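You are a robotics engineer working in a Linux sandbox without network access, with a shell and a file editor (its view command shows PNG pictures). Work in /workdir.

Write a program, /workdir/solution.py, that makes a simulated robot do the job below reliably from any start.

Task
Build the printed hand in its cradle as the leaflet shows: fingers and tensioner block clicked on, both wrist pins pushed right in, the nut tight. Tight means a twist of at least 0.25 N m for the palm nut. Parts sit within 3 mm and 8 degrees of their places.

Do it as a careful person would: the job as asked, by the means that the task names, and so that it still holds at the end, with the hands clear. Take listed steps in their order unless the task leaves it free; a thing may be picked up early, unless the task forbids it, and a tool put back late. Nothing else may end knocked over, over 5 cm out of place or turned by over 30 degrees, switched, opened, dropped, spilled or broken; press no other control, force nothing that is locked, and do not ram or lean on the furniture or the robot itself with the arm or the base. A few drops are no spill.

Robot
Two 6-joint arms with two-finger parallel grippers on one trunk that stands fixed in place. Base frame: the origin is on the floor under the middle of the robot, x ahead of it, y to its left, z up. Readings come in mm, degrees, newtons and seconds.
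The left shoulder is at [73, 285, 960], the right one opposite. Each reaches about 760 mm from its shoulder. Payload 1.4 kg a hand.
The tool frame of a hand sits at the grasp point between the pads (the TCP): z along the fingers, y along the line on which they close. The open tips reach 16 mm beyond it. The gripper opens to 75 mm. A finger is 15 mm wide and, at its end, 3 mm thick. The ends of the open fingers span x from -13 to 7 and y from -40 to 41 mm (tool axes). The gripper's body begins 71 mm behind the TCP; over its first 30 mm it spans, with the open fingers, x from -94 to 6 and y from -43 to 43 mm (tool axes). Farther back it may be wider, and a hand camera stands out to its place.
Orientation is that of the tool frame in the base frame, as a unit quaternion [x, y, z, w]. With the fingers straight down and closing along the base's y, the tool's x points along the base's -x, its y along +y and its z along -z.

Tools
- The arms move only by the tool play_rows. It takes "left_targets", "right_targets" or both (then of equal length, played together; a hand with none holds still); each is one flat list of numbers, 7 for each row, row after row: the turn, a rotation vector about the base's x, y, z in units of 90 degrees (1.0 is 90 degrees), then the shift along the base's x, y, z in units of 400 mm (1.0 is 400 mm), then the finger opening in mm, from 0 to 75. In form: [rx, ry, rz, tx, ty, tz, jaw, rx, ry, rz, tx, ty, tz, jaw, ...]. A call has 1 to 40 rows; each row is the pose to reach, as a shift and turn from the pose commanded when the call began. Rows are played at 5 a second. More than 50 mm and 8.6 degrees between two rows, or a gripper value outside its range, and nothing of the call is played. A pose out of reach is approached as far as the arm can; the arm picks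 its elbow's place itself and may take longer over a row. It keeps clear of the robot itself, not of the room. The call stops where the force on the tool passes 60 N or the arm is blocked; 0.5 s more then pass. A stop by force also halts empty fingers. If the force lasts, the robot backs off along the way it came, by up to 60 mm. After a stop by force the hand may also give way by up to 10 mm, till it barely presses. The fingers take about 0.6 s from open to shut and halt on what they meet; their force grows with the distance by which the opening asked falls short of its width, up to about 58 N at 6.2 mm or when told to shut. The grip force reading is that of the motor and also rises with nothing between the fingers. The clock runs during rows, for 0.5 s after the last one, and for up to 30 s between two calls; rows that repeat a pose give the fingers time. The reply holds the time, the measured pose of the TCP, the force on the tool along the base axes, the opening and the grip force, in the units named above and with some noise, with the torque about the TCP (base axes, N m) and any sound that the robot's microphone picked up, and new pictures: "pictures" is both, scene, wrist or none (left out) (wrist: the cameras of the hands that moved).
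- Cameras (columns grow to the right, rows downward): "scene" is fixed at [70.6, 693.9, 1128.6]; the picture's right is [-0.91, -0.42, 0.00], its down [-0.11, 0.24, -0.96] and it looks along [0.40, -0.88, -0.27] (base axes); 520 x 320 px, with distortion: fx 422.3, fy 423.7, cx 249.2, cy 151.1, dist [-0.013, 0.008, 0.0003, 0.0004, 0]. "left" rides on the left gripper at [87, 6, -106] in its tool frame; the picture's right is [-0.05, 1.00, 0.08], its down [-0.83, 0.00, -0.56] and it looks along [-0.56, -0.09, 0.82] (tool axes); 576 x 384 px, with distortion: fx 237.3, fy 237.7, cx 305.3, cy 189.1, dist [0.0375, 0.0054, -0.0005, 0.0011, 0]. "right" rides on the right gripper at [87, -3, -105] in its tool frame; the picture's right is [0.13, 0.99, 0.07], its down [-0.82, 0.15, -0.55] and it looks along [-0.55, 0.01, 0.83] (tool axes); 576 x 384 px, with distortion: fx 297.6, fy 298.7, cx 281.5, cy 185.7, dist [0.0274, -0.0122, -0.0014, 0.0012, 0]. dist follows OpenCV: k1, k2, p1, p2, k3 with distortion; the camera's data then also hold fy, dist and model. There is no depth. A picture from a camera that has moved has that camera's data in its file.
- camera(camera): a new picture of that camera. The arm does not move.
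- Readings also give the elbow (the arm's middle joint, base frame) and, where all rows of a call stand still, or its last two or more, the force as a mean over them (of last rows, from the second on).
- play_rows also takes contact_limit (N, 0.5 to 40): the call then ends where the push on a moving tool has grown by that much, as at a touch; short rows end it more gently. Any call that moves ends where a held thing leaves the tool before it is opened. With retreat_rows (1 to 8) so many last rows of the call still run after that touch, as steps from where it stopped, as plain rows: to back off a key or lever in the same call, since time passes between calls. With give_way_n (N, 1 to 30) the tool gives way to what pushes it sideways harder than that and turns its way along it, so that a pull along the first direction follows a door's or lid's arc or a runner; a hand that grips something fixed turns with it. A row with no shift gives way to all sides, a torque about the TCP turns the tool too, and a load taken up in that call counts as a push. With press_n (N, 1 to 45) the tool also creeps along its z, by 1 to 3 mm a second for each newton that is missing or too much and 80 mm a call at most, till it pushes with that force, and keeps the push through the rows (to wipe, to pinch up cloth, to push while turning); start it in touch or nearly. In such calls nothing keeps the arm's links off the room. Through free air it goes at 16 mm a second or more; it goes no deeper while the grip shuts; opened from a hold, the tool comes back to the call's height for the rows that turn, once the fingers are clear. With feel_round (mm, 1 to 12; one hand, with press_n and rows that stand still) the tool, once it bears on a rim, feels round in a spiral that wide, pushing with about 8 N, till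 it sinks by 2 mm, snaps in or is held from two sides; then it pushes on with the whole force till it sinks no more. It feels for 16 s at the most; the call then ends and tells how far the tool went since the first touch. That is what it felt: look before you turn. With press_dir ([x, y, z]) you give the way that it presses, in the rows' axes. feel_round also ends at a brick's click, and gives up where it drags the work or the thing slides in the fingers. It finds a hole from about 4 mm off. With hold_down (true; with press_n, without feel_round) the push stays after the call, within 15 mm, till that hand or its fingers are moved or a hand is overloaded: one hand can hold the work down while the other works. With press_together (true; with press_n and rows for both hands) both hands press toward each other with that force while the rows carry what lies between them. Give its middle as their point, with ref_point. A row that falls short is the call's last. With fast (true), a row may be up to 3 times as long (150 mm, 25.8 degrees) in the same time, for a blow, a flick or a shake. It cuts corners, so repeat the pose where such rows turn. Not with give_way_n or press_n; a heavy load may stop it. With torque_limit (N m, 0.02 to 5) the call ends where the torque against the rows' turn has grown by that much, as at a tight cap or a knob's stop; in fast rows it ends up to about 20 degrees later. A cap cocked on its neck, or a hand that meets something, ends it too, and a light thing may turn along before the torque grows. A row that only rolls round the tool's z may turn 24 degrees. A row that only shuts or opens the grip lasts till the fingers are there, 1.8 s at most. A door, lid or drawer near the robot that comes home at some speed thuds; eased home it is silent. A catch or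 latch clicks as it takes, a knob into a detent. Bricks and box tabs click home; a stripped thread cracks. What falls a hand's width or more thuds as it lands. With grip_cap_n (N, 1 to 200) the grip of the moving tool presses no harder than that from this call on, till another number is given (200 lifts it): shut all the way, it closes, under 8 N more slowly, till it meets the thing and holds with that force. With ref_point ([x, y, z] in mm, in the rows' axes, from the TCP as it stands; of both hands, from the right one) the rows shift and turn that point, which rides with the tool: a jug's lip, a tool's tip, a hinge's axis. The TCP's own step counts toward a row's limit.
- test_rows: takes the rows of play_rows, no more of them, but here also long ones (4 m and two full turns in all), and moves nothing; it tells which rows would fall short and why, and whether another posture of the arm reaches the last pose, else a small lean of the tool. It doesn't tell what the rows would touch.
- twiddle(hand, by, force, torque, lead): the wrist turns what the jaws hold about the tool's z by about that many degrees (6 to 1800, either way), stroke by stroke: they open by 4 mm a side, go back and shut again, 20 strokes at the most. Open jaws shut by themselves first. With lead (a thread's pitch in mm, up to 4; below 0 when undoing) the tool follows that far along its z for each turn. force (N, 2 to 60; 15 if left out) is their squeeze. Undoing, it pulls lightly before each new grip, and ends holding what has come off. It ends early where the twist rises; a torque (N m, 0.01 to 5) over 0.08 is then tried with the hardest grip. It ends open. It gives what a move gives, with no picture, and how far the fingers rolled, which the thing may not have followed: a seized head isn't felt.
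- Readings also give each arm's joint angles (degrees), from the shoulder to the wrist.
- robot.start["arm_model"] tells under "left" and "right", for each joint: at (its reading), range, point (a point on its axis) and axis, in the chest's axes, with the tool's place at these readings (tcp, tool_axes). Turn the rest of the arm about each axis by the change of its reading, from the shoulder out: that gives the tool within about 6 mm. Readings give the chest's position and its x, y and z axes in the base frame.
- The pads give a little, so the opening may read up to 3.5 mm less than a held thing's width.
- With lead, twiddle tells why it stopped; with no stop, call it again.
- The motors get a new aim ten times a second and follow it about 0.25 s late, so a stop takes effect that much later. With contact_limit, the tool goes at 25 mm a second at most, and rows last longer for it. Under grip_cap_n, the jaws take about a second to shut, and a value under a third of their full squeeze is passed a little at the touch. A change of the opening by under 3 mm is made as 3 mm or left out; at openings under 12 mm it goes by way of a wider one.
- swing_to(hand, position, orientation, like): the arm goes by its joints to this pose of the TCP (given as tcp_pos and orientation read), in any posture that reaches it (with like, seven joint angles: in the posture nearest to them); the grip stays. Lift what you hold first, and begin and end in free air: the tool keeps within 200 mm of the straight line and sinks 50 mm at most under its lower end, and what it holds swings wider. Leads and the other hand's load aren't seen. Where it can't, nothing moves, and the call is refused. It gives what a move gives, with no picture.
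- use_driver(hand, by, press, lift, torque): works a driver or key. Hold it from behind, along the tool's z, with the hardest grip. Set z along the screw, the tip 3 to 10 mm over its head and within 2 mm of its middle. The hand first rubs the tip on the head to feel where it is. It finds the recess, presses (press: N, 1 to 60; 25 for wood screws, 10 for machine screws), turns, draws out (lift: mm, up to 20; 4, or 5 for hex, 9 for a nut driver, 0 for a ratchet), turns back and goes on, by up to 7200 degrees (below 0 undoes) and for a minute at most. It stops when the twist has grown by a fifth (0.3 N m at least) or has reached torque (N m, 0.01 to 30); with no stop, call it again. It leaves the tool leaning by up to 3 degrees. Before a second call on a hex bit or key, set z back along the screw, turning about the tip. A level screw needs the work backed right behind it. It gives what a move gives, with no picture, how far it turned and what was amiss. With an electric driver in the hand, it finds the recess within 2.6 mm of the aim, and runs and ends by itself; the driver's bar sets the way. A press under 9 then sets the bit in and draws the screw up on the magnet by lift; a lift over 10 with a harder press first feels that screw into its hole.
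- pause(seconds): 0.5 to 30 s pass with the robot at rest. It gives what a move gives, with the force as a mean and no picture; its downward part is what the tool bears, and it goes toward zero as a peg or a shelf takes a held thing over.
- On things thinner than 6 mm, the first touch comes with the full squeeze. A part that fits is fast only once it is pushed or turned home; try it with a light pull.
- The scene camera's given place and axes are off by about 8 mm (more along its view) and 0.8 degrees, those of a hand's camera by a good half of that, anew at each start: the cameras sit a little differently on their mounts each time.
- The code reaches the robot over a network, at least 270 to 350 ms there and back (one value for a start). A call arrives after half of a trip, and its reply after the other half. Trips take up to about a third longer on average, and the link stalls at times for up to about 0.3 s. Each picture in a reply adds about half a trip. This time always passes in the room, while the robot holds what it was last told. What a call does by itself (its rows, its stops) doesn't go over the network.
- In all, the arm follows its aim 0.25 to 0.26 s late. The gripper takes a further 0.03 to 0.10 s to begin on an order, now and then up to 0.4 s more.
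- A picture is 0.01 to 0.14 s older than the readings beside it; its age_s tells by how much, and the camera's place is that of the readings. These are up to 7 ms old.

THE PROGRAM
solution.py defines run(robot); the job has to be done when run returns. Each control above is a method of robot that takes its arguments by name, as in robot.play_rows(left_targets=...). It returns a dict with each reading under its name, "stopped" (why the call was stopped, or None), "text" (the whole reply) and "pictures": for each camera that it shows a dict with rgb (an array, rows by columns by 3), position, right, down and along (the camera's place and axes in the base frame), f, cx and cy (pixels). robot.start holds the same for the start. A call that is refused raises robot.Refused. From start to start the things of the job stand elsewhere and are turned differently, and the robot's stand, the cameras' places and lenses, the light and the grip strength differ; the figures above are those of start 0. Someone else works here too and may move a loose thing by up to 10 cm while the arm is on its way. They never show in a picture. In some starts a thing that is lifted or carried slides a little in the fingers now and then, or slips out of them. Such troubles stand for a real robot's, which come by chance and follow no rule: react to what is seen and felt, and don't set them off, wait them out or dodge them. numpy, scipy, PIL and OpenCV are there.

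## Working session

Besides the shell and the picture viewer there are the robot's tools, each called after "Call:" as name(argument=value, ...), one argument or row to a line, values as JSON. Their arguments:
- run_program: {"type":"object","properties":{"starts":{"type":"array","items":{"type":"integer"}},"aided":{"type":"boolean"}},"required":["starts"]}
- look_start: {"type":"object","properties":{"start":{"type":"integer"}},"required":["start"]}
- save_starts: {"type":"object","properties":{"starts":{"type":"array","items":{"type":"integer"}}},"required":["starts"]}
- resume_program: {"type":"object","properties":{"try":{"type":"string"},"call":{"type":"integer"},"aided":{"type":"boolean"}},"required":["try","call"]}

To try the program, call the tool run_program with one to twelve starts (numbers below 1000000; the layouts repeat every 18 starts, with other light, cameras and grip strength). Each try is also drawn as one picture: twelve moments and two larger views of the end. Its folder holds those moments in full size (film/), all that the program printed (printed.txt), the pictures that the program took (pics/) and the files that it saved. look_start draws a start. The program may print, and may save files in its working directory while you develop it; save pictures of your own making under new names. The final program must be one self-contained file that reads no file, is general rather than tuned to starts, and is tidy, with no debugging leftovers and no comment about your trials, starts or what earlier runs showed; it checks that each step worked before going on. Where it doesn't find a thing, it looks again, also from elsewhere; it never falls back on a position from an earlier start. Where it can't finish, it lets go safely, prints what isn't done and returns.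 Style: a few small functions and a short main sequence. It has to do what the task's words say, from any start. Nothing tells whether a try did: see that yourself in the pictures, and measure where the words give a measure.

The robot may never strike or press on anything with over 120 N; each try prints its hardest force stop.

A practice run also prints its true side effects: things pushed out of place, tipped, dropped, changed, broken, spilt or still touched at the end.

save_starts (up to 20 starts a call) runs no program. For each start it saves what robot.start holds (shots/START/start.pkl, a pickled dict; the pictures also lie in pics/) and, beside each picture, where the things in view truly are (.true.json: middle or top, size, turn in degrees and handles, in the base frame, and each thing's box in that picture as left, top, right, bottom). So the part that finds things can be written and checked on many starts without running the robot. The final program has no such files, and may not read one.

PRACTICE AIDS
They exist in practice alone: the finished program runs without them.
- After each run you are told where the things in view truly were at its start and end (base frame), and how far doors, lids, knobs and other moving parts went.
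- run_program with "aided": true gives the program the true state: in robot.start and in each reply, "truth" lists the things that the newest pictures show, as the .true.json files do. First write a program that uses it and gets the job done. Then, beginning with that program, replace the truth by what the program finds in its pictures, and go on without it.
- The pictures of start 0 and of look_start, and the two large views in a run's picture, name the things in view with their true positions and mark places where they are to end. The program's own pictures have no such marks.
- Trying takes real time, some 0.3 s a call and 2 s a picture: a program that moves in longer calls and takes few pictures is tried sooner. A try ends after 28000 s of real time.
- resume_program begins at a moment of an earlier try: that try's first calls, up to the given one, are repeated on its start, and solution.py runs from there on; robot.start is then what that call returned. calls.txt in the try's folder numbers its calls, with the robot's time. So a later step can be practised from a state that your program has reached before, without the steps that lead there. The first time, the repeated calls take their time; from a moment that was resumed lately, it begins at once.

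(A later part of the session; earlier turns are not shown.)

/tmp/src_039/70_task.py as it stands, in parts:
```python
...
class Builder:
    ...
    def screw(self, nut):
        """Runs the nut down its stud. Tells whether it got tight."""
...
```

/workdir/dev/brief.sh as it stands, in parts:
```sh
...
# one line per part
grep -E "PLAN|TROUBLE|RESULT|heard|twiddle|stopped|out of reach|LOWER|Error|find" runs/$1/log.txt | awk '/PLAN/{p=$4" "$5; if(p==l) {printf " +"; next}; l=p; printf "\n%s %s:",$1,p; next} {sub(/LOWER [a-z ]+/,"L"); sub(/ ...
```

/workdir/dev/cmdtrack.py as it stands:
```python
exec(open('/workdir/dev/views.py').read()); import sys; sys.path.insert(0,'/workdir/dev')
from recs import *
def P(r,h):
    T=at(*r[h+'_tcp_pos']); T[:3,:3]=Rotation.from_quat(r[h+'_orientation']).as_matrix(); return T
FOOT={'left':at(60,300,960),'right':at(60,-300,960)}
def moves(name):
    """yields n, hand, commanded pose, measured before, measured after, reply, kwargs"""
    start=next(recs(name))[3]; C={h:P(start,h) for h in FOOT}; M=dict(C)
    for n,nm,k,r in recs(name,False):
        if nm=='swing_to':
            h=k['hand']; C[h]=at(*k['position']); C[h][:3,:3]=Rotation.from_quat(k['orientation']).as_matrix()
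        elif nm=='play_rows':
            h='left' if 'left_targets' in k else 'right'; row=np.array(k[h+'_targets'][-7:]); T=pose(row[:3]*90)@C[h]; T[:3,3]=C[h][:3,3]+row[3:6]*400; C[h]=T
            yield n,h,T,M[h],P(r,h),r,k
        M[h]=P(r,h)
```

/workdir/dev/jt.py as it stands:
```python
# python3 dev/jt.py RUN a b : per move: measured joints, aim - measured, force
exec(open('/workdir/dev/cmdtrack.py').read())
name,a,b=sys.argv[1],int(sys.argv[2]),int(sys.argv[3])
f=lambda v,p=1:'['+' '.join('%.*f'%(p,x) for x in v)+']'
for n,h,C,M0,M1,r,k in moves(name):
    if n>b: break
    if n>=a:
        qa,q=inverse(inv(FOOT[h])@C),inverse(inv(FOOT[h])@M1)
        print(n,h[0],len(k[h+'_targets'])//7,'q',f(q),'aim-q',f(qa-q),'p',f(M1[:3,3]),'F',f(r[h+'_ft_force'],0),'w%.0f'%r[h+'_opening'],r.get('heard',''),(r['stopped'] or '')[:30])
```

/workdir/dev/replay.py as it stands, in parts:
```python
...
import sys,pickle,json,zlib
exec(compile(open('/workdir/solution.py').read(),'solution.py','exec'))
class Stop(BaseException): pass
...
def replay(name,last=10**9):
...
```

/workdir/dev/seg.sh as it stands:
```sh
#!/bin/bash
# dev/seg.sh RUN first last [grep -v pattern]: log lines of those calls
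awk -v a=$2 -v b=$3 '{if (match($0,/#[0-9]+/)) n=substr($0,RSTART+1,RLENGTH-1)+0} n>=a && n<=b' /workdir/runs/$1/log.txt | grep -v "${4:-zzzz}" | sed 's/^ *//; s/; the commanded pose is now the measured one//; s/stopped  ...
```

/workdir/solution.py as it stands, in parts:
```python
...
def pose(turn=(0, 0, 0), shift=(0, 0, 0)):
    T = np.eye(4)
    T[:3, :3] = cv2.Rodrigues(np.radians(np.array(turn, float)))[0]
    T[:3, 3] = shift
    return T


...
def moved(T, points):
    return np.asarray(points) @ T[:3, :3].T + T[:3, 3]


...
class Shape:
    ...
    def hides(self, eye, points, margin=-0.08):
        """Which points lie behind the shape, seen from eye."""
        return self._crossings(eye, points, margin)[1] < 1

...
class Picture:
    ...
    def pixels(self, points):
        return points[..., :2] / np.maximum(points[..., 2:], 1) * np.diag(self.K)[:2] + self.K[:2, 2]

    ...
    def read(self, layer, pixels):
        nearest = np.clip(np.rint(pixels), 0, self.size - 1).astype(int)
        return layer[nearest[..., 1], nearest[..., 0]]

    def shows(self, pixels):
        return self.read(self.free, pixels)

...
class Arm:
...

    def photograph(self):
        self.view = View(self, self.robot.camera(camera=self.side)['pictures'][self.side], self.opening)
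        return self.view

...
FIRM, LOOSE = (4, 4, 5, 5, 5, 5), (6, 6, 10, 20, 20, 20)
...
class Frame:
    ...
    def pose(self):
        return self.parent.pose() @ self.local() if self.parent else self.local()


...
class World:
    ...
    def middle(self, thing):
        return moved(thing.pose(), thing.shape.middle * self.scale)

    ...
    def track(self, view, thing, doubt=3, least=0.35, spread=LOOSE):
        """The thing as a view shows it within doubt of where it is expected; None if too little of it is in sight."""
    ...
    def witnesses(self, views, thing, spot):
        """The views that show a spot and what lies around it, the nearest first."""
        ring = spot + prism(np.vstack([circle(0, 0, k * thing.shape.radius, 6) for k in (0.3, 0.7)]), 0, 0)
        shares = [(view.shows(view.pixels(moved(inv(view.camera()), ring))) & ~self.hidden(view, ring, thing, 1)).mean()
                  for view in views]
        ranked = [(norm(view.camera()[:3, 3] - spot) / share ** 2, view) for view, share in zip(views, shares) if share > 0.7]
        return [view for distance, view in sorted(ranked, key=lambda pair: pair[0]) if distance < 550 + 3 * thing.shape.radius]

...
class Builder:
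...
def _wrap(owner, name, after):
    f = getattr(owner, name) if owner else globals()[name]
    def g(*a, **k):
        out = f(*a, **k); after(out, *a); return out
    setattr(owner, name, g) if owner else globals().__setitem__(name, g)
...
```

```bash
cd /workdir && cat dev/pics.py; python3 dev/jt.py 039_start122 697 720 | cut -c1-170;  python3 dev/jt.py 039_start114 2042 2066 | cut -c1-170
```

```text
# python3 dev/pics.py 008_start19 43 65 [-c cols] [-s scale] [--crop l t r b] : pictures of those calls (or the last picture before) -> v/a.png
import sys,pickle,zlib,argparse,cv2,numpy as np
a=argparse.ArgumentParser(); a.add_argument('items',nargs='+'); a.add_argument('-c',type=int,default=3); a.add_argument('-s',type=float,default=1); a.add_argument('--crop',type=int,nargs=4); a.add_argument('-o',default='v/a.png'); a=a.parse_args()
ims=[]; P={}
for it in a.items:
    if '_' in it:
        P={}; f=open(f'/workdir/runs/{it}/log.pkl','rb'); n=0
        while True:
            try: z=pickle.load(f)
            except EOFError: break
            if len(z)>20000: P[n]=z
            n+=1
        continue
    lo,_,hi=it.partition('-')
    for n in ([k for k in P if int(lo)<=k<=int(hi)] if hi else [max(k for k in P if k<=int(lo))]):
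        for cam,d in pickle.loads(zlib.decompress(P[n]))[2]['pictures'].items():
            im=np.array(d['rgb'],np.uint8)
            if a.crop: im=im[a.crop[1]:a.crop[3],a.crop[0]:a.crop[2]]
            im=cv2.resize(im,None,fx=a.s,fy=a.s,interpolation=cv2.INTER_CUBIC if a.s>1 else cv2.INTER_AREA)
            cv2.putText(im,f'{n}{cam[0]}',(2,12),0,.45,(255,0,0),1); ims.append(im)
h=max(i.shape[0] for i in ims); w=max(i.shape[1] for i in ims); c=min(a.c,len(ims))
S=np.zeros((h*((len(ims)+c-1)//c),w*c,3),np.uint8)
for i,im in enumerate(ims): S[i//c*h:i//c*h+im.shape[0],i%c*w:i%c*w+im.shape[1]]=im
cv2.imwrite(a.o,S[...,::-1]); print(len(ims),S.shape)
698 l 1 q [-14.4 45.2 65.8 66.2 -1.4 8.2] aim-q [0.1 -0.3 0.9 -0.6 -0.1 -0.1] p [460.6 208.1 814.0] F [-3 1 1] w21  
699 l 1 q [-14.3 45.1 65.8 65.9 -1.4 8.1] aim-q [0.2 -1.1 1.0 -0.4 -0.0 -0.2] p [462.1 208.2 814.0] F [-0 -0 -1] w21  
700 l 1 q [-14.2 45.1 65.9 65.9 -1.4 8.0] aim-q [0.1 -1.3 1.1 -0.4 0.0 -0.1] p [462.1 209.1 814.1] F [-0 -0 -1] w21  
701 l 1 q [-14.2 45.1 65.8 66.1 -1.4 8.1] aim-q [0.1 -1.4 1.2 -0.5 0.0 -0.1] p [461.7 208.9 814.2] F [2 -1 -1] w21  
702 l 1 q [-14.2 44.9 66.2 65.9 -1.4 8.1] aim-q [0.0 -1.4 0.9 -0.3 0.0 -0.1] p [460.7 209.0 814.1] F [4 -1 -1] w21  
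703 l 1 q [-14.1 45.0 66.4 65.2 -1.3 8.1] aim-q [-0.1 0.5 0.9 -0.3 -0.0 -0.1] p [462.1 209.1 812.0] F [3 -1 2] w21  
704 l 4 q [-14.3 45.1 66.5 65.0 -1.3 8.1] aim-q [0.1 1.4 1.7 -1.0 0.0 -0.1] p [461.8 207.8 811.3] F [2 -0 6] w21  
706 l 4 q [-14.3 45.0 66.4 65.2 -1.2 8.1] aim-q [-0.1 -0.0 1.2 -0.6 0.1 -0.0] p [461.9 207.6 812.2] F [3 -0 1] w21  
707 l 3 q [-14.3 45.2 66.4 65.2 -1.2 8.1] aim-q [-0.1 -0.2 1.2 -0.7 0.0 -0.0] p [461.6 207.6 811.5] F [1 -0 0] w28  
708 l 5 q [-14.2 41.4 60.3 75.1 -1.1 8.1] aim-q [-0.1 -1.5 0.6 -0.5 0.2 0.1] p [461.0 208.3 864.7] F [-1 1 -2] w28  
709 l 3 q [-14.2 41.0 60.5 74.8 -1.0 8.1] aim-q [-0.0 -1.0 0.4 -0.2 0.1 0.1] p [462.0 207.6 866.7] F [1 0 -1] w75  
711 l 19 q [-7.9 31.3 86.7 59.0 -1.6 -113.7] aim-q [0.1 -1.2 0.7 -0.1 -0.1 -0.6] p [461.4 208.2 826.9] F [3 -1 -0] w35  
712 l 1 q [-8.1 32.1 86.6 58.9 -1.4 -114.0] aim-q [-0.1 0.1 0.6 -0.4 0.1 -0.2] p [460.5 206.6 822.5] F [-2 -0 2] w35  
713 l 2 q [-8.0 32.9 88.2 56.2 -1.5 -114.1] aim-q [-0.2 0.7 0.3 -0.1 0.1 -0.1] p [459.6 207.5 810.8] F [-3 1 1] w35  
714 l 1 q [-8.2 33.3 87.6 56.7 -1.4 -114.1] aim-q [-0.1 0.5 -0.1 -0.2 0.1 0.2] p [460.3 205.8 811.1] F [-2 1 0] w35  
715 l 3 q [-8.2 33.3 87.6 56.5 -1.4 -114.1] aim-q [-0.1 0.5 -0.1 -0.1 0.1 0.2] p [460.9 205.9 811.1] F [-3 -0 0] w22  
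716 l 2 q [-7.8 36.9 83.4 61.1 -2.7 -106.5] aim-q [0.0 0.9 0.3 0.2 -0.4 0.0] p [454.4 211.4 801.8] F [-5 1 1] w22  
717 l 4 q [-7.7 37.1 82.9 61.7 -2.7 -106.2] aim-q [0.1 0.3 0.3 -0.3 -0.3 0.1] p [454.7 212.2 802.4] F [-4 1 1] w22  
718 l 3 q [-7.8 37.0 83.0 61.8 -2.8 -106.4] aim-q [0.2 0.3 0.2 -0.4 -0.2 0.2] p [453.9 211.4 802.6] F [-1 0 1] w34  
719 l 2 q [-7.7 35.2 81.5 65.0 -2.9 -106.3] aim-q [-0.2 -1.0 -0.1 0.0 -0.2 -0.1] p [454.4 212.6 820.1] F [4 -1 -2] w34  
2043 r 14 q [12.5 45.0 55.9 81.3 1.5 -93.0] aim-q [-0.2 0.6 -0.4 -0.6 0.3 -0.1] p [507.3 -250.0 860.1] F [-5 -1 -1] w21  
2045 r 3 q [12.8 46.8 60.7 74.3 1.6 -92.4] aim-q [-0.0 0.7 0.3 -0.5 0.3 0.1] p [507.1 -248.7 826.0] F [0 -0 2] w21  
2047 r 1 q [12.2 46.4 62.0 73.0 -1.8 -93.0] aim-q [-0.3 -1.4 0.5 -0.7 -0.1 -0.3] p [504.9 -243.0 820.8] F [6 1 -1] w21  
2048 r 1 q [12.2 45.7 62.6 72.2 -1.5 -93.0] aim-q [-0.3 -0.8 0.0 -0.0 0.1 -0.1] p [506.7 -243.6 823.7] F [4 1 1] w21  
2049 r 1 q [12.3 46.1 62.0 72.9 -1.5 -92.9] aim-q [-0.3 0.6 -0.2 -0.2 -0.2 -0.1] p [506.0 -243.5 823.2] F [-3 -0 0] w21  
2050 r 1 q [12.2 46.1 63.2 71.3 -1.6 -92.9] aim-q [-0.2 0.9 -0.2 0.2 -0.2 -0.1] p [506.1 -243.6 818.5] F [1 1 -0] w21  
2051 r 4 q [12.1 46.6 62.7 72.1 -2.0 -93.1] aim-q [-0.1 1.6 0.3 -0.0 -0.6 0.1] p [504.6 -243.8 816.1] F [-4 -0 3] w21  
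2053 r 4 q [12.2 46.9 62.2 72.5 -1.8 -93.2] aim-q [-0.3 0.4 0.1 -0.4 -0.5 -0.1] p [505.1 -243.6 816.4] F [-5 -1 1] w21  
2054 r 3 q [12.1 46.9 62.1 72.5 -1.8 -93.1] aim-q [-0.3 0.4 0.1 -0.4 -0.5 -0.3] p [505.1 -243.8 816.5] F [-2 -1 1] w28  
2055 r 5 q [12.1 43.6 56.1 81.7 -1.7 -93.1] aim-q [-0.1 -0.9 -0.6 0.4 -0.1 0.0] p [505.7 -244.2 867.3] F [-0 0 -1] w28  
2056 r 3 q [12.0 43.6 55.8 81.9 -1.9 -93.2] aim-q [-0.0 -0.9 -0.3 0.2 0.1 0.1] p [506.1 -244.5 868.2] F [0 1 -0] w75  
2058 r 3 q [11.8 44.6 62.9 75.1 0.4 -110.4] aim-q [-0.3 0.2 1.0 -0.7 0.2 -0.5] p [509.3 -249.4 831.6] F [1 1 2] w34  
2059 r 2 q [11.7 45.4 65.6 71.5 0.4 -110.8] aim-q [-0.2 0.5 0.1 -0.1 0.3 -0.2] p [507.9 -250.4 814.7] F [1 0 0] w34  
2060 r 1 q [11.7 45.3 65.3 71.8 0.4 -110.8] aim-q [-0.0 -0.1 -0.5 0.1 0.3 0.2] p [508.2 -250.6 816.1] F [1 0 -1] w34  
2061 r 3 q [11.7 45.4 65.2 71.9 0.4 -110.8] aim-q [-0.1 -0.2 -0.3 0.0 0.3 0.2] p [508.6 -250.2 816.0] F [1 -0 -0] w21  
2062 r 2 q [12.1 46.4 63.5 72.7 -0.0 -103.5] aim-q [0.1 2.2 0.2 0.6 -0.5 0.3] p [506.5 -248.2 815.4] F [-3 -1 3] w21  
2063 r 7 q [11.2 55.2 47.3 80.6 -0.1 -55.2] aim-q [-0.4 1.8 0.8 -1.1 -0.1 0.2] p [503.3 -248.4 817.1] F [-6 0 4] w21  
2064 r 7 q [7.9 60.5 37.2 84.3 0.1 -9.6] aim-q [-0.5 1.6 1.1 -0.9 0.5 0.2] p [504.6 -246.0 817.4] F [-7 -1 4] w21  
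2065 r 7 q [4.0 57.7 42.5 81.2 0.8 35.7] aim-q [-0.3 0.3 1.2 -0.1 0.6 0.1] p [507.0 -245.5 816.9] F [2 -0 2] w21  
2066 r 7 q [1.6 49.6 57.7 74.6 1.2 82.3] aim-q [-0.0 0.3 1.1 0.4 0.2 0.5] p [506.7 -247.3 815.2] F [-0 1 2] w21  
```

```bash
cd /workdir && python3 dev/pics.py 039_start122 697 705 710 720 039_start114 2046 2052 2057 2071 -c 4 --crop 130 0 450 240 -s 1.4
```

```text
8 (672, 1792, 3)
```

View /workdir/v/a.png

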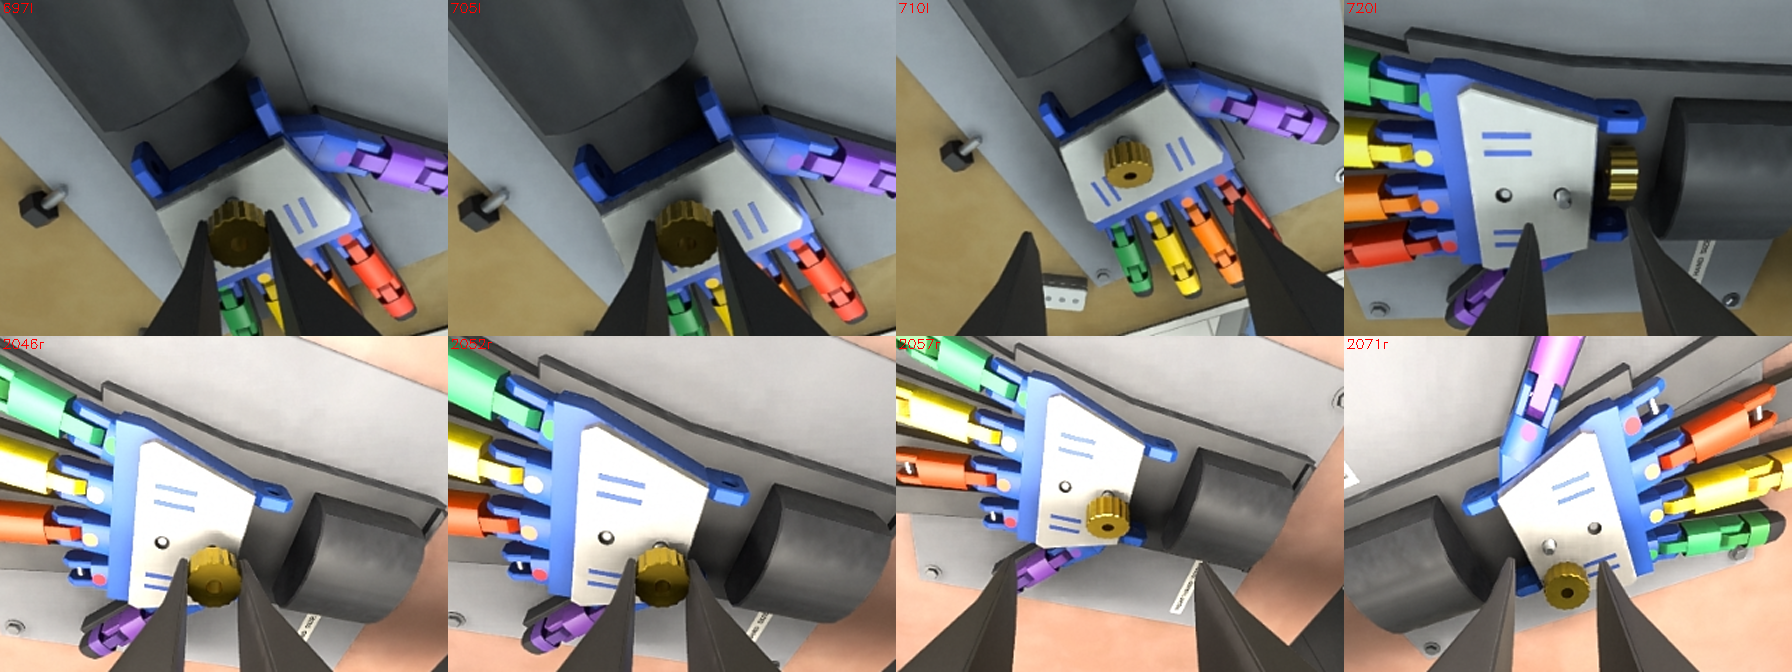

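```bash
cd /workdir && for r in runs/030_start* runs/039_start*; do echo -n "${r#runs/} "; grep -B2 -A3 "LOWER nut" $r/log.txt | sed -E 's/\| true.*//; s/ base.*//; s/#[0-9]+ //; s/hold w=[0-9.]+ //; s/ rot [0-9.]+//; s/RESULT nut/R/; s/LOWER nut/L/; s/ 7:.*//; s/\[[-0-9.]+ [-0-9.]+ [-0-9.]+ /[/' | tr -s ' \n' ' '; echo; done | cut -c1-260
```

```text
030_start36  e=0.53 c=0.85 lat 0.0 ray -1.1 [-0.5 0.1 -0.3] e=0.54 c=0.88 lat 0.0 ray -2.1 [-0.5 0.2 -0.3] L [-0.1 0.7 1.7] R e=0.74 c=0.66 lat 1.3 ray -2.3 [-0.2 -0.5 0.0] WIND 0.09 z=37.3 2:5/3 WIND 0.08 z=38.0 2:8/3 
030_start37  e=0.63 c=0.85 lat 0.1 ray -2.1 [-0.4 -0.2 -0.6] e=0.55 c=0.84 lat 0.2 ray -3.1 [-0.3 -0.2 -0.6] L [-0.2 -0.4 1.9] R e=0.74 c=0.54 lat 1.8 ray -0.3 [0.9 0.5 0.0] WIND 0.06 z=37.3 2:6/1 WIND 0.06 z=38.0 2:6/2 
030_start38  e=0.60 c=0.72 lat 0.0 ray -1.4 [-2.2 -0.0 -0.9] e=0.53 c=0.76 lat 0.2 ray -1.8 [-2.1 -0.0 -0.9] L [-0.0 -0.1 1.5] R e=0.76 c=0.61 lat 1.1 ray -2.5 [0.5 0.5 0.0] WIND 0.10 z=37.3 2:8/1 WIND 0.08 z=38.0 2:8/2 
030_start39  e=0.51 c=0.84 lat 0.1 ray 0.2 [0.0 -0.1 0.4] e=0.44 c=0.88 lat 0.1 ray -1.0 [0.0 -0.1 0.4] L [2.1 -1.2 1.6] R e=0.70 c=0.68 lat 1.5 ray 0.2 [-0.7 0.1 -0.0] WIND 0.08 z=37.3 2:7/2 WIND 0.08 z=35.4 2:5/1 
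030_start41  e=0.53 c=0.83 lat 0.1 ray -0.1 [0.6 -0.1 -1.1] e=0.47 c=0.82 lat 0.2 ray -0.4 [0.6 -0.1 -1.1] L [0.3 -0.2 0.3] R e=0.79 c=0.66 lat 0.9 ray -1.5 [-0.2 0.4 0.0] WIND 0.10 z=37.3 2:5/2 WIND 0.09 z=37.4 2:5/2 
030_start43  e=0.67 c=0.76 lat 0.0 ray -3.0 [-2.2 -0.0 -1.2] e=0.55 c=0.79 lat 0.0 ray -1.4 [-2.3 -0.0 -1.3] L [-0.5 -0.5 0.5] R e=0.77 c=0.55 lat 0.7 ray -1.4 [0.1 0.0 0.0] WIND 0.08 z=37.3 2:9/1 WIND 0.08 z=37.6 2:12/1 
030_start44  e=0.59 c=0.90 lat 0.2 ray -2.4 [-1.6 0.0 -0.9] e=0.58 c=0.91 lat 0.3 ray -2.0 [-1.5 0.0 -0.9] L [0.1 0.1 0.1] R e=0.72 c=0.64 lat 1.3 ray -1.0 [0.2 0.2 0.0] WIND 0.07 z=37.3 2:6/2 WIND 0.07 z=37.2 2:6/2 
030_start46  e=0.50 c=0.84 lat 0.0 ray -0.3 [-0.6 -0.1 -0.9] e=0.55 c=0.88 lat 0.1 ray -1.5 [-0.5 -0.2 -0.9] L [-0.2 -0.2 0.2] R e=0.78 c=0.71 lat 1.7 ray -2.7 [0.1 -0.2 0.0] WIND 0.08 z=37.3 2:6/3 WIND 0.06 z=37.0 2:7/3 
030_start47 
030_start48  e=0.63 c=0.87 lat 0.1 ray -1.2 [-0.8 0.2 -1.1] e=0.64 c=0.89 lat 0.2 ray -1.1 [-0.8 0.2 -1.1] L [0.7 -0.2 4.6] e=0.61 c=0.89 lat 0.1 ray -1.3 [-0.9 0.1 -1.1] e=0.62 c=0.88 lat 0.1 ray -1.1 [-0.9 0.2 -1.1] e=0.66 c=0.88 lat 0.1 ray -1.6 [-0.9 0.2 -
039_start109  e=0.71 c=0.88 lat 0.2 ray -1.0 [-1.7 0.2 -1.4] e=0.60 c=0.89 lat 0.1 ray -0.0 [-1.9 0.2 -1.4] L [-0.4 -0.4 1.6] R e=0.56 c=0.26 lat 0.3 ray 0.9 [0.4 0.2 0.0] WIND 0.07 z=37.3 2:6/2 WIND 0.07 z=38.0 2:5/1 
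039_start112  e=0.63 c=0.81 lat 0.1 ray -2.7 [-1.8 -0.2 -1.7] e=0.63 c=0.75 lat 0.1 ray -2.8 [-1.7 -0.2 -1.8] L [-0.3 -0.3 0.7] R e=0.75 c=0.44 lat 0.1 ray -1.5 [0.0 0.1 0.0] WIND 0.07 z=37.3 2:5/2 WIND 0.07 z=37.1 2:8/2 
039_start114  e=0.51 c=0.48 lat 6.6 ray 0.2 [3.9 0.1 2.6] e=0.38 c=0.49 lat 0.1 ray 0.1 [3.7 -0.1 2.7] L [-0.8 0.9 -2.4] R e=0.70 c=0.52 lat 4.0 ray -4.9 [-0.8 3.1 0.3] WIND 0.07 z=37.3 2:6/3 WIND 0.00 z=37.3 
039_start115  e=0.49 c=0.77 lat 0.0 ray -2.9 [-1.1 -0.2 -0.2] e=0.46 c=0.79 lat 0.3 ray -3.2 [-1.1 -0.1 -0.3] L [0.8 0.4 -1.0] R e=0.75 c=0.64 lat 0.1 ray -1.7 [0.3 -0.1 0.0] WIND 0.06 z=37.3 2:6/2 WIND 0.07 z=37.5 2:4/1 
039_start117  e=0.62 c=0.92 lat 0.1 ray -3.7 [-1.8 0.1 -1.1] e=0.64 c=0.90 lat 0.2 ray -4.2 [-1.7 0.1 -1.1] L [-0.1 0.4 0.6] R e=0.77 c=0.70 lat 0.4 ray -1.3 [0.1 0.6 0.0] WIND 0.06 z=37.3 2:3/3 WIND 0.08 z=37.9 2:3/2 
039_start118  e=0.45 c=0.90 lat 0.2 ray -0.4 [-0.8 -0.1 -0.2] e=0.44 c=0.92 lat 0.3 ray -1.6 [-0.7 -0.1 -0.2] L [0.5 -0.3 0.6] R e=0.75 c=0.77 lat 0.3 ray -3.8 [0.3 0.1 0.0] WIND 0.08 z=37.3 2:6/3 WIND 0.07 z=36.9 2:5/2 
039_start119  e=0.70 c=0.85 lat 0.0 ray -2.2 [-1.1 -0.7 -0.5] e=0.77 c=0.87 lat 0.6 ray -3.7 [-1.1 -0.5 -0.5] L [0.3 -0.0 1.0] R e=0.76 c=0.75 lat 0.9 ray -0.0 [0.6 0.6 0.0] WIND 0.07 z=37.3 2:5/3 WIND 0.06 z=38.0 2:3/2 
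039_start121  e=0.62 c=0.82 lat 0.1 ray -0.2 [-1.0 -0.1 0.1] e=0.50 c=0.71 lat 0.2 ray -2.5 [-0.9 -0.0 0.1] L [0.1 0.6 0.8] R e=0.75 c=0.52 lat 0.5 ray 0.7 [-0.1 -0.2 0.0] WIND 0.06 z=37.3 2:5/2 WIND 0.07 z=37.2 2:8/2 
039_start122  e=0.63 c=0.86 lat 0.2 ray -2.5 [-0.9 -0.1 -0.9] e=0.54 c=0.89 lat 0.1 ray -2.5 [-0.9 -0.1 -0.9] L [2.2 -0.3 2.2] R e=0.57 c=0.62 lat 4.2 ray -0.8 [3.9 -1.3 0.2] WIND 0.00 z=37.3 2:0/11 WIND 0.00 z=37.3 
039_start123  e=0.54 c=0.87 lat 0.1 ray -1.3 [-0.2 0.1 -0.3] e=0.60 c=0.76 lat 0.1 ray -2.3 [-0.1 0.1 -0.3] L [-0.8 -0.2 2.3] R e=0.70 c=0.45 lat 0.8 ray -0.4 [0.8 0.2 0.0] WIND 0.08 z=37.3 2:7/2 WIND 0.08 z=37.9 2:5/2 
039_start124  e=0.67 c=0.64 lat 0.2 ray -2.2 [-1.7 -0.2 -1.5] e=0.62 c=0.60 lat 0.1 ray -3.5 [-1.6 -0.2 -1.6] L [0.1 0.1 0.8] R e=0.76 c=0.42 lat 0.6 ray -1.1 [-0.6 0.4 0.0] WIND 0.07 z=37.3 2:7/2 WIND 0.07 z=37.3 2:3/2 
039_start125  e=0.55 c=0.82 lat 0.0 ray -1.7 [-0.5 -0.0 -1.4] e=0.54 c=0.83 lat 0.5 ray -2.1 [-0.6 -0.1 -1.5] L [-0.1 -0.0 1.1] R e=0.78 c=0.64 lat 0.7 ray -3.4 [0.4 -0.8 0.0] WIND 0.07 z=37.3 2:7/2 WIND 0.07 z=38.0 2:7/1 
```

```bash
cd /workdir && python3 dev/pics.py 039_start114 2042 2044 2046 2052 -c 4 --crop 220 110 350 230 -s 3.4; cat dev/views.py | head -30; cat dev/harvest.py
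```

```text
4 (408, 1768, 3)
# harvested views (dev/harvest.py): V(run) -> {call: dict}; pic(d) -> Picture
import pickle,glob
for _f in sorted(glob.glob('/workdir/src/[1-6]*.py')): exec(compile(open(_f).read(),_f,'exec'))
np.set_printoptions(suppress=True,precision=1,linewidth=200)
def V(name): return pickle.load(open(f'/workdir/runs/{name}/views.pkl','rb'))
def pic(d):
    if 'pic' not in d:
        K=d['K']; p=Picture(dict(rgb=d['rgb'],f=K[0,0],fy=K[1,1],cx=K[0,2],cy=K[1,2])); p.free=np.unpackbits(d['free']).reshape(p.free.shape)>0; d['pic']=p
    return d['pic']
def show(ims,cols=2,out='/workdir/v/a.png'):
    ims=list(ims); h=max(i.shape[0] for i in ims); w=max(i.shape[1] for i in ims)
    S=np.zeros((h*((len(ims)+cols-1)//cols),w*min(cols,len(ims)),3),np.uint8)
    for i,im in enumerate(ims): S[i//cols*h:i//cols*h+im.shape[0],i%cols*w:i%cols*w+im.shape[1]]=im
    cv2.imwrite(out,S[...,::-1])
def draw(d,shape,T,size=400,span=None,label='',dots=True,gamma=.75):
    p=pic(d); c=p.pixels(moved(T,shape.middle)); span=span or 2.3*shape.radius/moved(T,shape.middle)[2]*p.K[0,0]; z=size/span
    im=cv2.warpAffine(np.uint8(255*(p.rgb/255)**gamma),np.array([[z,0,size/2-z*c[0]],[0,z,size/2-z*c[1]]]),(size,size),flags=cv2.INTER_CUBIC)
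    px=p.pixels(moved(T,shape.points[shape.edges(inv(T)[:3,3])]))
    for u in (px[p.shows(px)]-c)*z+size/2 if dots else []: cv2.circle(im,tuple((u*8).astype(int).tolist()),4,(0,255,255),-1,cv2.LINE_AA,3)
    cv2.putText(im,label,(2,12),0,.45,(255,0,0),1); return im
# python3 dev/harvest.py RUN [last]: replays a run and stores light copies of each view with the poses (camera frame, kit units) of the things
import sys,io,contextlib
NAME=sys.argv[1]; LAST=int(sys.argv[2]) if len(sys.argv)>2 else 10**9
exec(open('/workdir/dev/replay.py').read())
OUT={}
def grab(kind):
    def g(out,b,p=None,*a):
        v,w=b.arm.view,b.world
        OUT[LOG.n]=dict(kind=kind,part=p and p.name,side=v.arm.side,K=v.K,rgb=v.rgb,free=np.packbits(v.free),scale=w.scale,camera=v.camera(),bracket=v.arm.bracket.pose(),opening=v.arm.opening,
            seen={t.name:w.seen_from(v,t.pose()) for t in w.things if t.frame},mounted=[t.name for t in b.parts if t.mounted],truth=LOG.truth)
    return g
_wrap(Builder,'look',grab('look')); _wrap(Builder,'inspect_hold',grab('hold')); _wrap(Builder,'confirm',grab('confirm'))
with contextlib.redirect_stdout(io.StringIO()): b=replay(NAME,LAST)
pickle.dump(OUT,open(f'/workdir/runs/{NAME}/views.pkl','wb')); print(NAME,len(OUT),max(OUT))
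```

View /workdir/v/a.png

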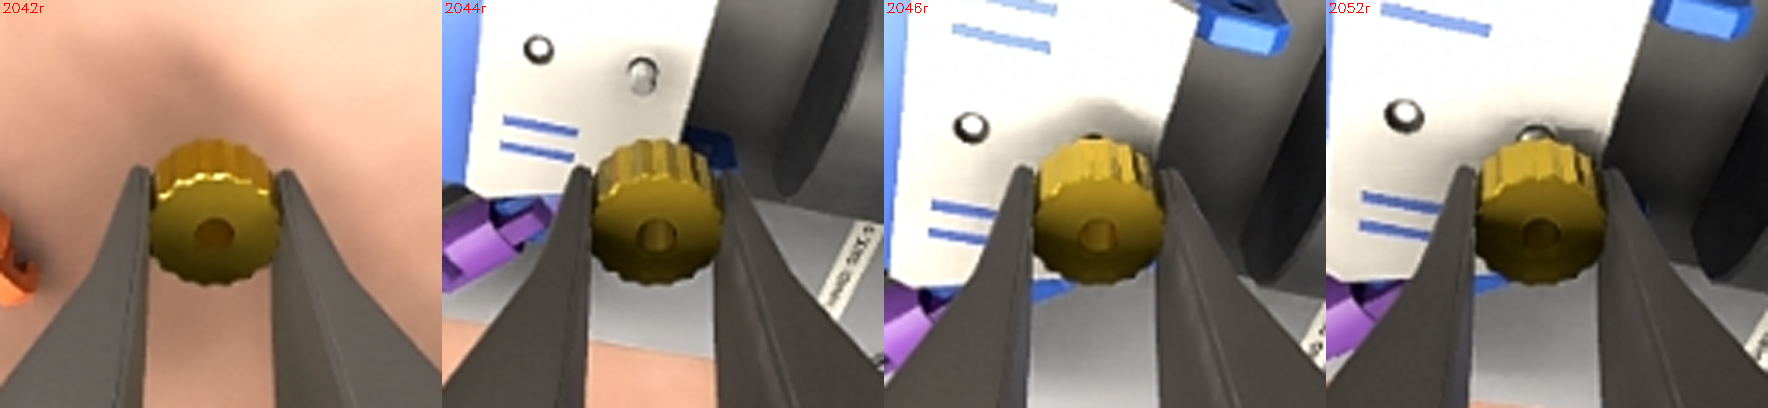

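```bash
cd /workdir
python3 dev/pics.py 039_start114 22-40 -c 3 -s 1
```

```text
9 (1152, 1728, 3)
```

View /workdir/v/a.png

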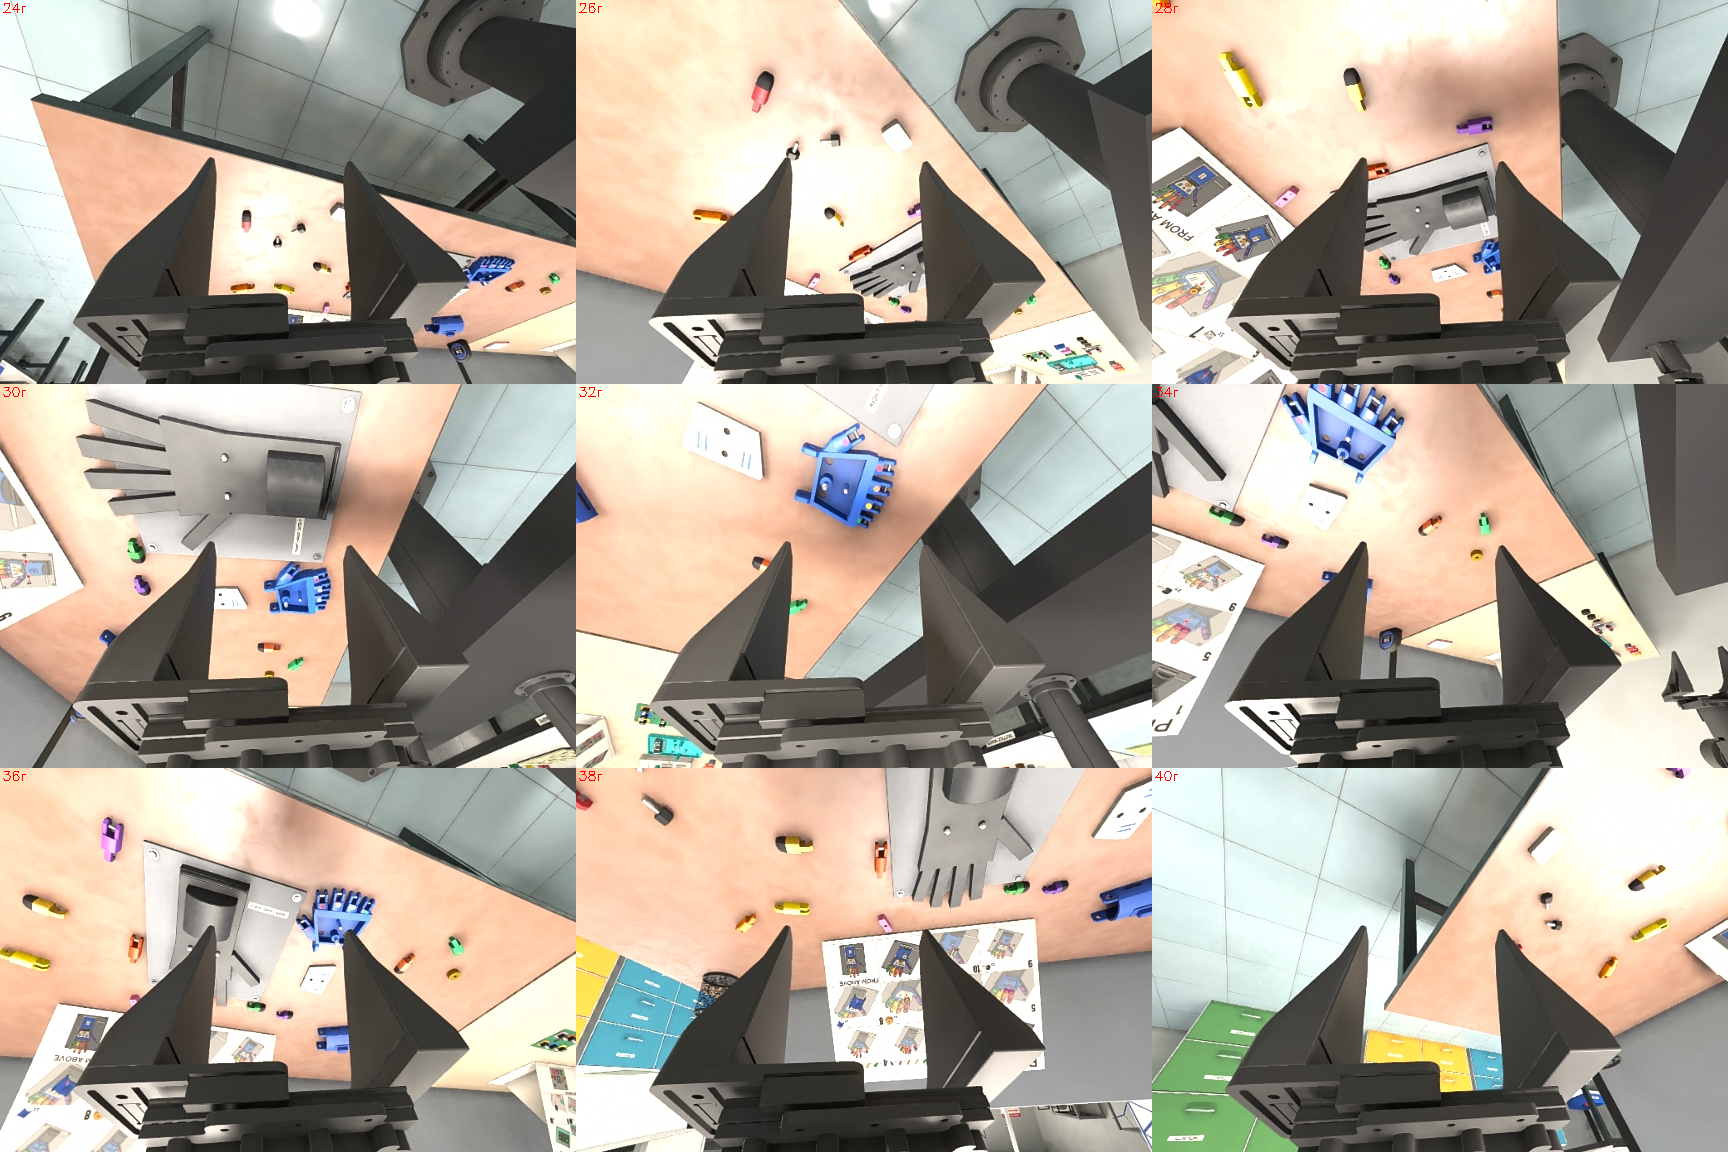

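```bash
cd /workdir && cat > dev/hues.py <<'E'
import sys,io,glob
exec(open('/workdir/dev/replay.py').read().replace('/workdir/solution.py','/tmp/sol_039.py'))
OUT=sys.stdout; sys.stdout=io.StringIO(); VS=[]; TR={}
_wrap(Arm,'photograph',lambda out,arm:(VS.append(out),[TR.__setitem__(tuple(t['centre']),t) for t in LOG.truth or []]))
def stop(*a): raise Stop()
Builder.look_closer=stop; Builder.add=stop
for name in sys.argv[1:]:
    VS.clear(); TR.clear(); b=replay(name,45); w=b.world; row=[]; data={}
    for p in [b.parts[i] for i in (4,3,2,9,8,7)]:
        if not p.frame: row.append('   --      '); continue
        px=[]
        for v in w.witnesses(VS,p,w.middle(p))[:4]:
            s=w.track(v,p,4,.6,FIRM)
            if not s: continue
            sh=p.shape; pix=v.pixels(moved(s.pose,sh.skin)); ok=v.shows(pix)&~sh.hides(inv(s.pose)[:3,3],sh.skin)&(sh.skin_paints=='own')
            px.append(np.c_[np.float32(v.read(v.hsv,pix[ok])),v.read(v.rgb,pix[ok]),np.full(ok.sum(),v.arm.side=='left'),np.full(ok.sum(),norm(s.pose[:3,3]))])
        px=np.vstack(px); t=min(TR.values(),key=lambda t:norm(np.array(t['centre'])-w.middle(p))) if TR else None
        L=max(t['size'])/w.scale if t else 0; data[p.name]=(px,L,t)
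        h=(px[:,0]+180)%360-180; good=(px[:,3:6].max(1)<245)&(px[:,1]>np.median(px[:,1]))
        row.append('%3.0f/%3.0f L%2.0f'%(np.median(h),np.median(h[good]),L))
    pickle.dump(data,open(f'/tmp/hue_{name}.pkl','wb')); print(name.ljust(13),' | '.join(row),file=OUT,flush=True)
E
ls -d runs/0{21,22,23,26,27,28,30,39}_* | sed 's/runs\///' | sort -t_ -k2,2 -k1,1r | awk -F_ '!s[$2]++' > /tmp/names.txt; wc -l /tmp/names.txt
(python3 dev/hues.py $(awk 'NR%2' /tmp/names.txt) > /tmp/h1.txt 2>&1 & python3 dev/hues.py $(awk 'NR%2==0' /tmp/names.txt) > /tmp/h2.txt 2>&1 &) ; W=175 dev/seg.sh 039_start118 440 640 'hold|confirm' | head -90
```

```text
43 /tmp/names.txt
#442 hold w=16.1 e=0.70 c=0.67 lat 0.1 ray -1.2 rot 1.0 [-0.2 0.6 -0.8 -0.5 0.1 0.2] | true [0.3 1.0 -0.6] -84 1
#455 hold w=16.1 e=0.70 c=0.74 lat 0.1 ray -0.2 rot 0.8 [-0.3 0.7 -0.8 -0.5 0.1 0.2] | true [-0.0 1.0 0.0] -85 1
#455 LOWER yellow tip [-0.3 0.2 0.1 -0.3 -0.1 1.2] base [-0.3 0.1 0.4 0.7 -0.7 0.1]
#456 press 12 [-0 -0 11] [0.01 0.03 -0.02] [0.0 0.2 0.0 1.2 0.0 2.1]
#457 press 22 [3 0 18] [-0.01 0.05 0.00] [0.0 0.2 0.0 3.5 0.0 3.7]
#462 RESULT yellow tip e=0.69 c=0.80 lat 3.3 ray -4.1 rot 1.5 [-0.0 0.1 -0.4 0.8 0.4 0.1] | true [-1.3 1.2 0.9] -84 0
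#462 BRIDGE right [49] [1 55 50 72 -9 -95]
#472 play_rows F=[-6.3, -0.4, 37.5] w=48.9 heard: pop, snap
#472 press 45 [-6 -0 38] [-0.08 -0.86 0.00] [-7.5 -0.6 1.0 1.0 4.6 15.2] POP SNAP
#474 FAST yellow tip True real=971
#474 t=92 PLAN orange tip at [452 -700 744 165 1] right cost 1 w 17 lean 24  relay [440 -597 744 60 0]
#477 confirm True e=0.65 c=0.53 lat 1.1 ray 1.0 rot 2.4 | true [-0.9 1.5 -0.9] 72 0
#480 confirm True e=0.60 c=0.39 lat 0.5 ray -1.4 rot 2.2 | true [0.1 1.7 -0.9] 72 0
#485 hold w=16.1 e=0.62 c=0.34 lat 0.0 ray -0.3 rot 1.7 [1.2 -0.1 0.3 -0.2 0.2 0.3] | true [-0.3 1.7 -1.8] 72 0
#488 hold w=16.1 e=0.66 c=0.65 lat 0.1 ray -0.1 rot 1.7 [2.5 -0.1 0.2 -0.1 0.5 0.3] | true [0.6 2.6 -0.3] -32 1
#492 t=95 PLAN orange tip at [440 -597 744 60 0] right cost 2 w 17 lean 18  
#495 confirm True e=0.80 c=0.47 lat 1.7 ray -0.4 rot 1.6 | true [-0.7 0.8 -0.6] -32 0
#498 confirm True e=0.80 c=0.41 lat 0.2 ray -1.0 rot 1.3 | true [-0.8 0.8 -0.5] -32 0
#503 hold w=16.1 e=0.63 c=0.43 lat 0.2 ray 1.1 rot 0.3 [-0.0 0.4 -0.1 -0.2 0.0 -1.0] | true [-0.3 1.6 -0.8] -32 0
#505 hold w=16.1 e=0.70 c=0.36 lat 0.1 ray 0.3 rot 0.7 [0.5 0.2 -0.3 -0.1 0.1 -0.9] | true [-0.3 1.0 -0.4] -85 1
#508 hold w=16.1 e=0.72 c=0.42 lat 0.2 ray -0.1 rot 1.2 [0.8 0.3 -0.7 -0.0 0.2 -0.9] | true [-0.8 1.1 -0.8] -84 1
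#521 hold w=16.1 e=0.66 c=0.51 lat 0.1 ray -0.2 rot 0.3 [0.8 0.4 -0.7 -0.0 0.2 -0.9] | true [-0.5 1.4 0.6] -85 1
#521 LOWER orange tip [-0.5 -0.3 -0.4 -0.3 -1.6 0.3] base [0.6 0.4 -0.1 0.6 0.1 -0.0]
#522 press 12 [0 1 13] [-0.01 0.18 -0.02] [-0.0 -0.0 0.0 1.5 -0.1 2.1] POP
#523 press 22 [-0 0 18] [-0.09 0.16 -0.04] [0.1 0.7 0.1 3.7 -0.2 3.5] POP
#528 RESULT orange tip e=0.69 c=0.64 lat 4.2 ray -0.3 rot 3.5 [-0.1 0.3 -2.1 1.2 -0.1 0.1] | true [-2.3 0.3 1.0] -87 1
#528 BRIDGE right [69] [-9 44 69 64 10 76]
#537 press 45 [-1 -0 36] [0.22 -1.34 0.01] [7.7 -0.7 -1.3 2.8 -5.5 12.2]
#538 play_rows F=[-6.4, 0.5, 44.2] w=68.4 heard: pop
#538 press 55 [-6 0 44] [0.29 -1.54 0.05] [7.9 -1.1 -1.3 1.7 -5.2 14.1] POP
#539 press 65 [-9 1 52] [0.30 -1.70 0.11] [7.4 -1.5 -1.1 0.2 -2.8 16.6] POP
#541 BRIDGE right [70] [1 50 59 73 -9 -86]
#551 play_rows F=[-4.8, -0.8, 36.6] w=71.0 heard: snap
#551 press 45 [-5 -1 37] [-0.18 -1.18 -0.04] [-7.1 -1.1 1.1 1.5 0.5 14.3] POP SNAP
#553 BRIDGE right [74] [1 49 61 69 16 70]
#562 play_rows F=[-2.3, 0.3, 37.5] w=73.6 heard: snap
#562 press 45 [-2 0 38] [0.46 -1.27 0.09] [8.1 -0.8 -3.0 4.4 -4.5 12.7] POP SNAP
#564 BRIDGE right [72] [2 43 72 63 9 79]
#572 press 45 [-2 -1 37] [0.38 -1.37 0.04] [7.7 -0.7 -1.3 2.3 -5.7 11.8] POP
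#573 play_rows F=[-5.1, -0.2, 43.9] w=73.6 heard: pop
#573 press 55 [-5 -0 44] [0.49 -1.57 0.06] [7.7 -1.1 -1.2 1.0 -6.1 14.4] POP
#574 play_rows F=[-2.3, -0.6, 5.1] w=73.8 row 13 (right hand): the force on the tool passed its limit at 61 N (the readings are from after the stop)
#575 press 65 [-2 0 1] [-0.02 0.03 -0.03] [1.0 -1.1 -0.1 -0.4 -1.9 -1.4] POP
#577 BRIDGE right [63] [5 35 86 50 7 39]
#585 press 45 [-2 -1 37] [1.16 -0.56 0.10] [7.8 0.7 -1.6 6.0 -2.0 8.9] POP
#586 press 55 [-2 2 45] [1.32 -0.69 0.06] [7.7 0.8 -1.4 6.1 -3.1 10.6] POP
#587 press 65 [-6 0 55] [1.65 -0.84 0.11] [7.9 0.0 -1.5 5.6 -3.3 12.8] POP
#589 BRIDGE right [67] [-8 50 60 66 9 84]
#600 press 45 [-5 0 38] [0.15 -1.32 0.01] [7.6 -0.4 -1.3 1.9 -5.1 15.2] POP
#601 press 55 [-9 1 44] [0.11 -1.37 -0.03] [7.4 -0.7 -1.2 -0.1 -3.3 18.0] POP
#602 play_rows F=[-6.3, 0.0, 4.7] w=66.8 row 18 (right hand): the arm was blocked (hand on something outside)
#603 press 65 [2 1 2] [-0.01 -0.02 0.00] [5.9 0.0 -0.7 -0.9 -0.8 -1.4] POP
#605 BRIDGE right [49] [1 55 50 72 -9 -96]
#614 press 45 [-6 -0 38] [-0.05 -0.88 0.04] [-7.7 -1.5 1.3 -0.0 3.6 15.3] POP
#615 press 55 [-2 1 46] [-0.11 -0.89 -0.05] [-7.1 -1.5 1.1 -0.0 1.3 17.6] POP
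#616 play_rows F=[-6.7, -0.1, 7.2] w=48.9 row 15 (right hand): the arm was blocked (hand on something outside)
#617 press 65 [-4 -0 1] [0.00 0.01 -0.02] [-1.3 -0.3 0.2 0.4 2.6 -1.0] POP
#619 BRIDGE right [54] [2 55 49 71 15 78]
#626 play_rows F=[0.1, 0.9, 2.5] w=54.1 heard: snap
#629 FAST orange tip True real=1319
#629 t=110 PLAN red tip at [392 -447 743 -128 1] right cost 2 w 17 lean 17  
#631 confirm True e=0.77 c=0.83 lat 0.2 ray 0.0 rot 0.7 | true [-0.1 0.7 -0.5] 132 0
#634 confirm True e=0.72 c=0.89 lat 0.1 ray 0.3 rot 0.9 | true [0.0 0.7 -0.4] 132 0
#638 hold w=16.1 e=0.73 c=0.93 lat 0.5 ray -0.1 rot 1.4 [0.8 0.2 -0.7 0.5 0.2 -1.0] | true [0.2 0.5 -0.7] 132 0
```

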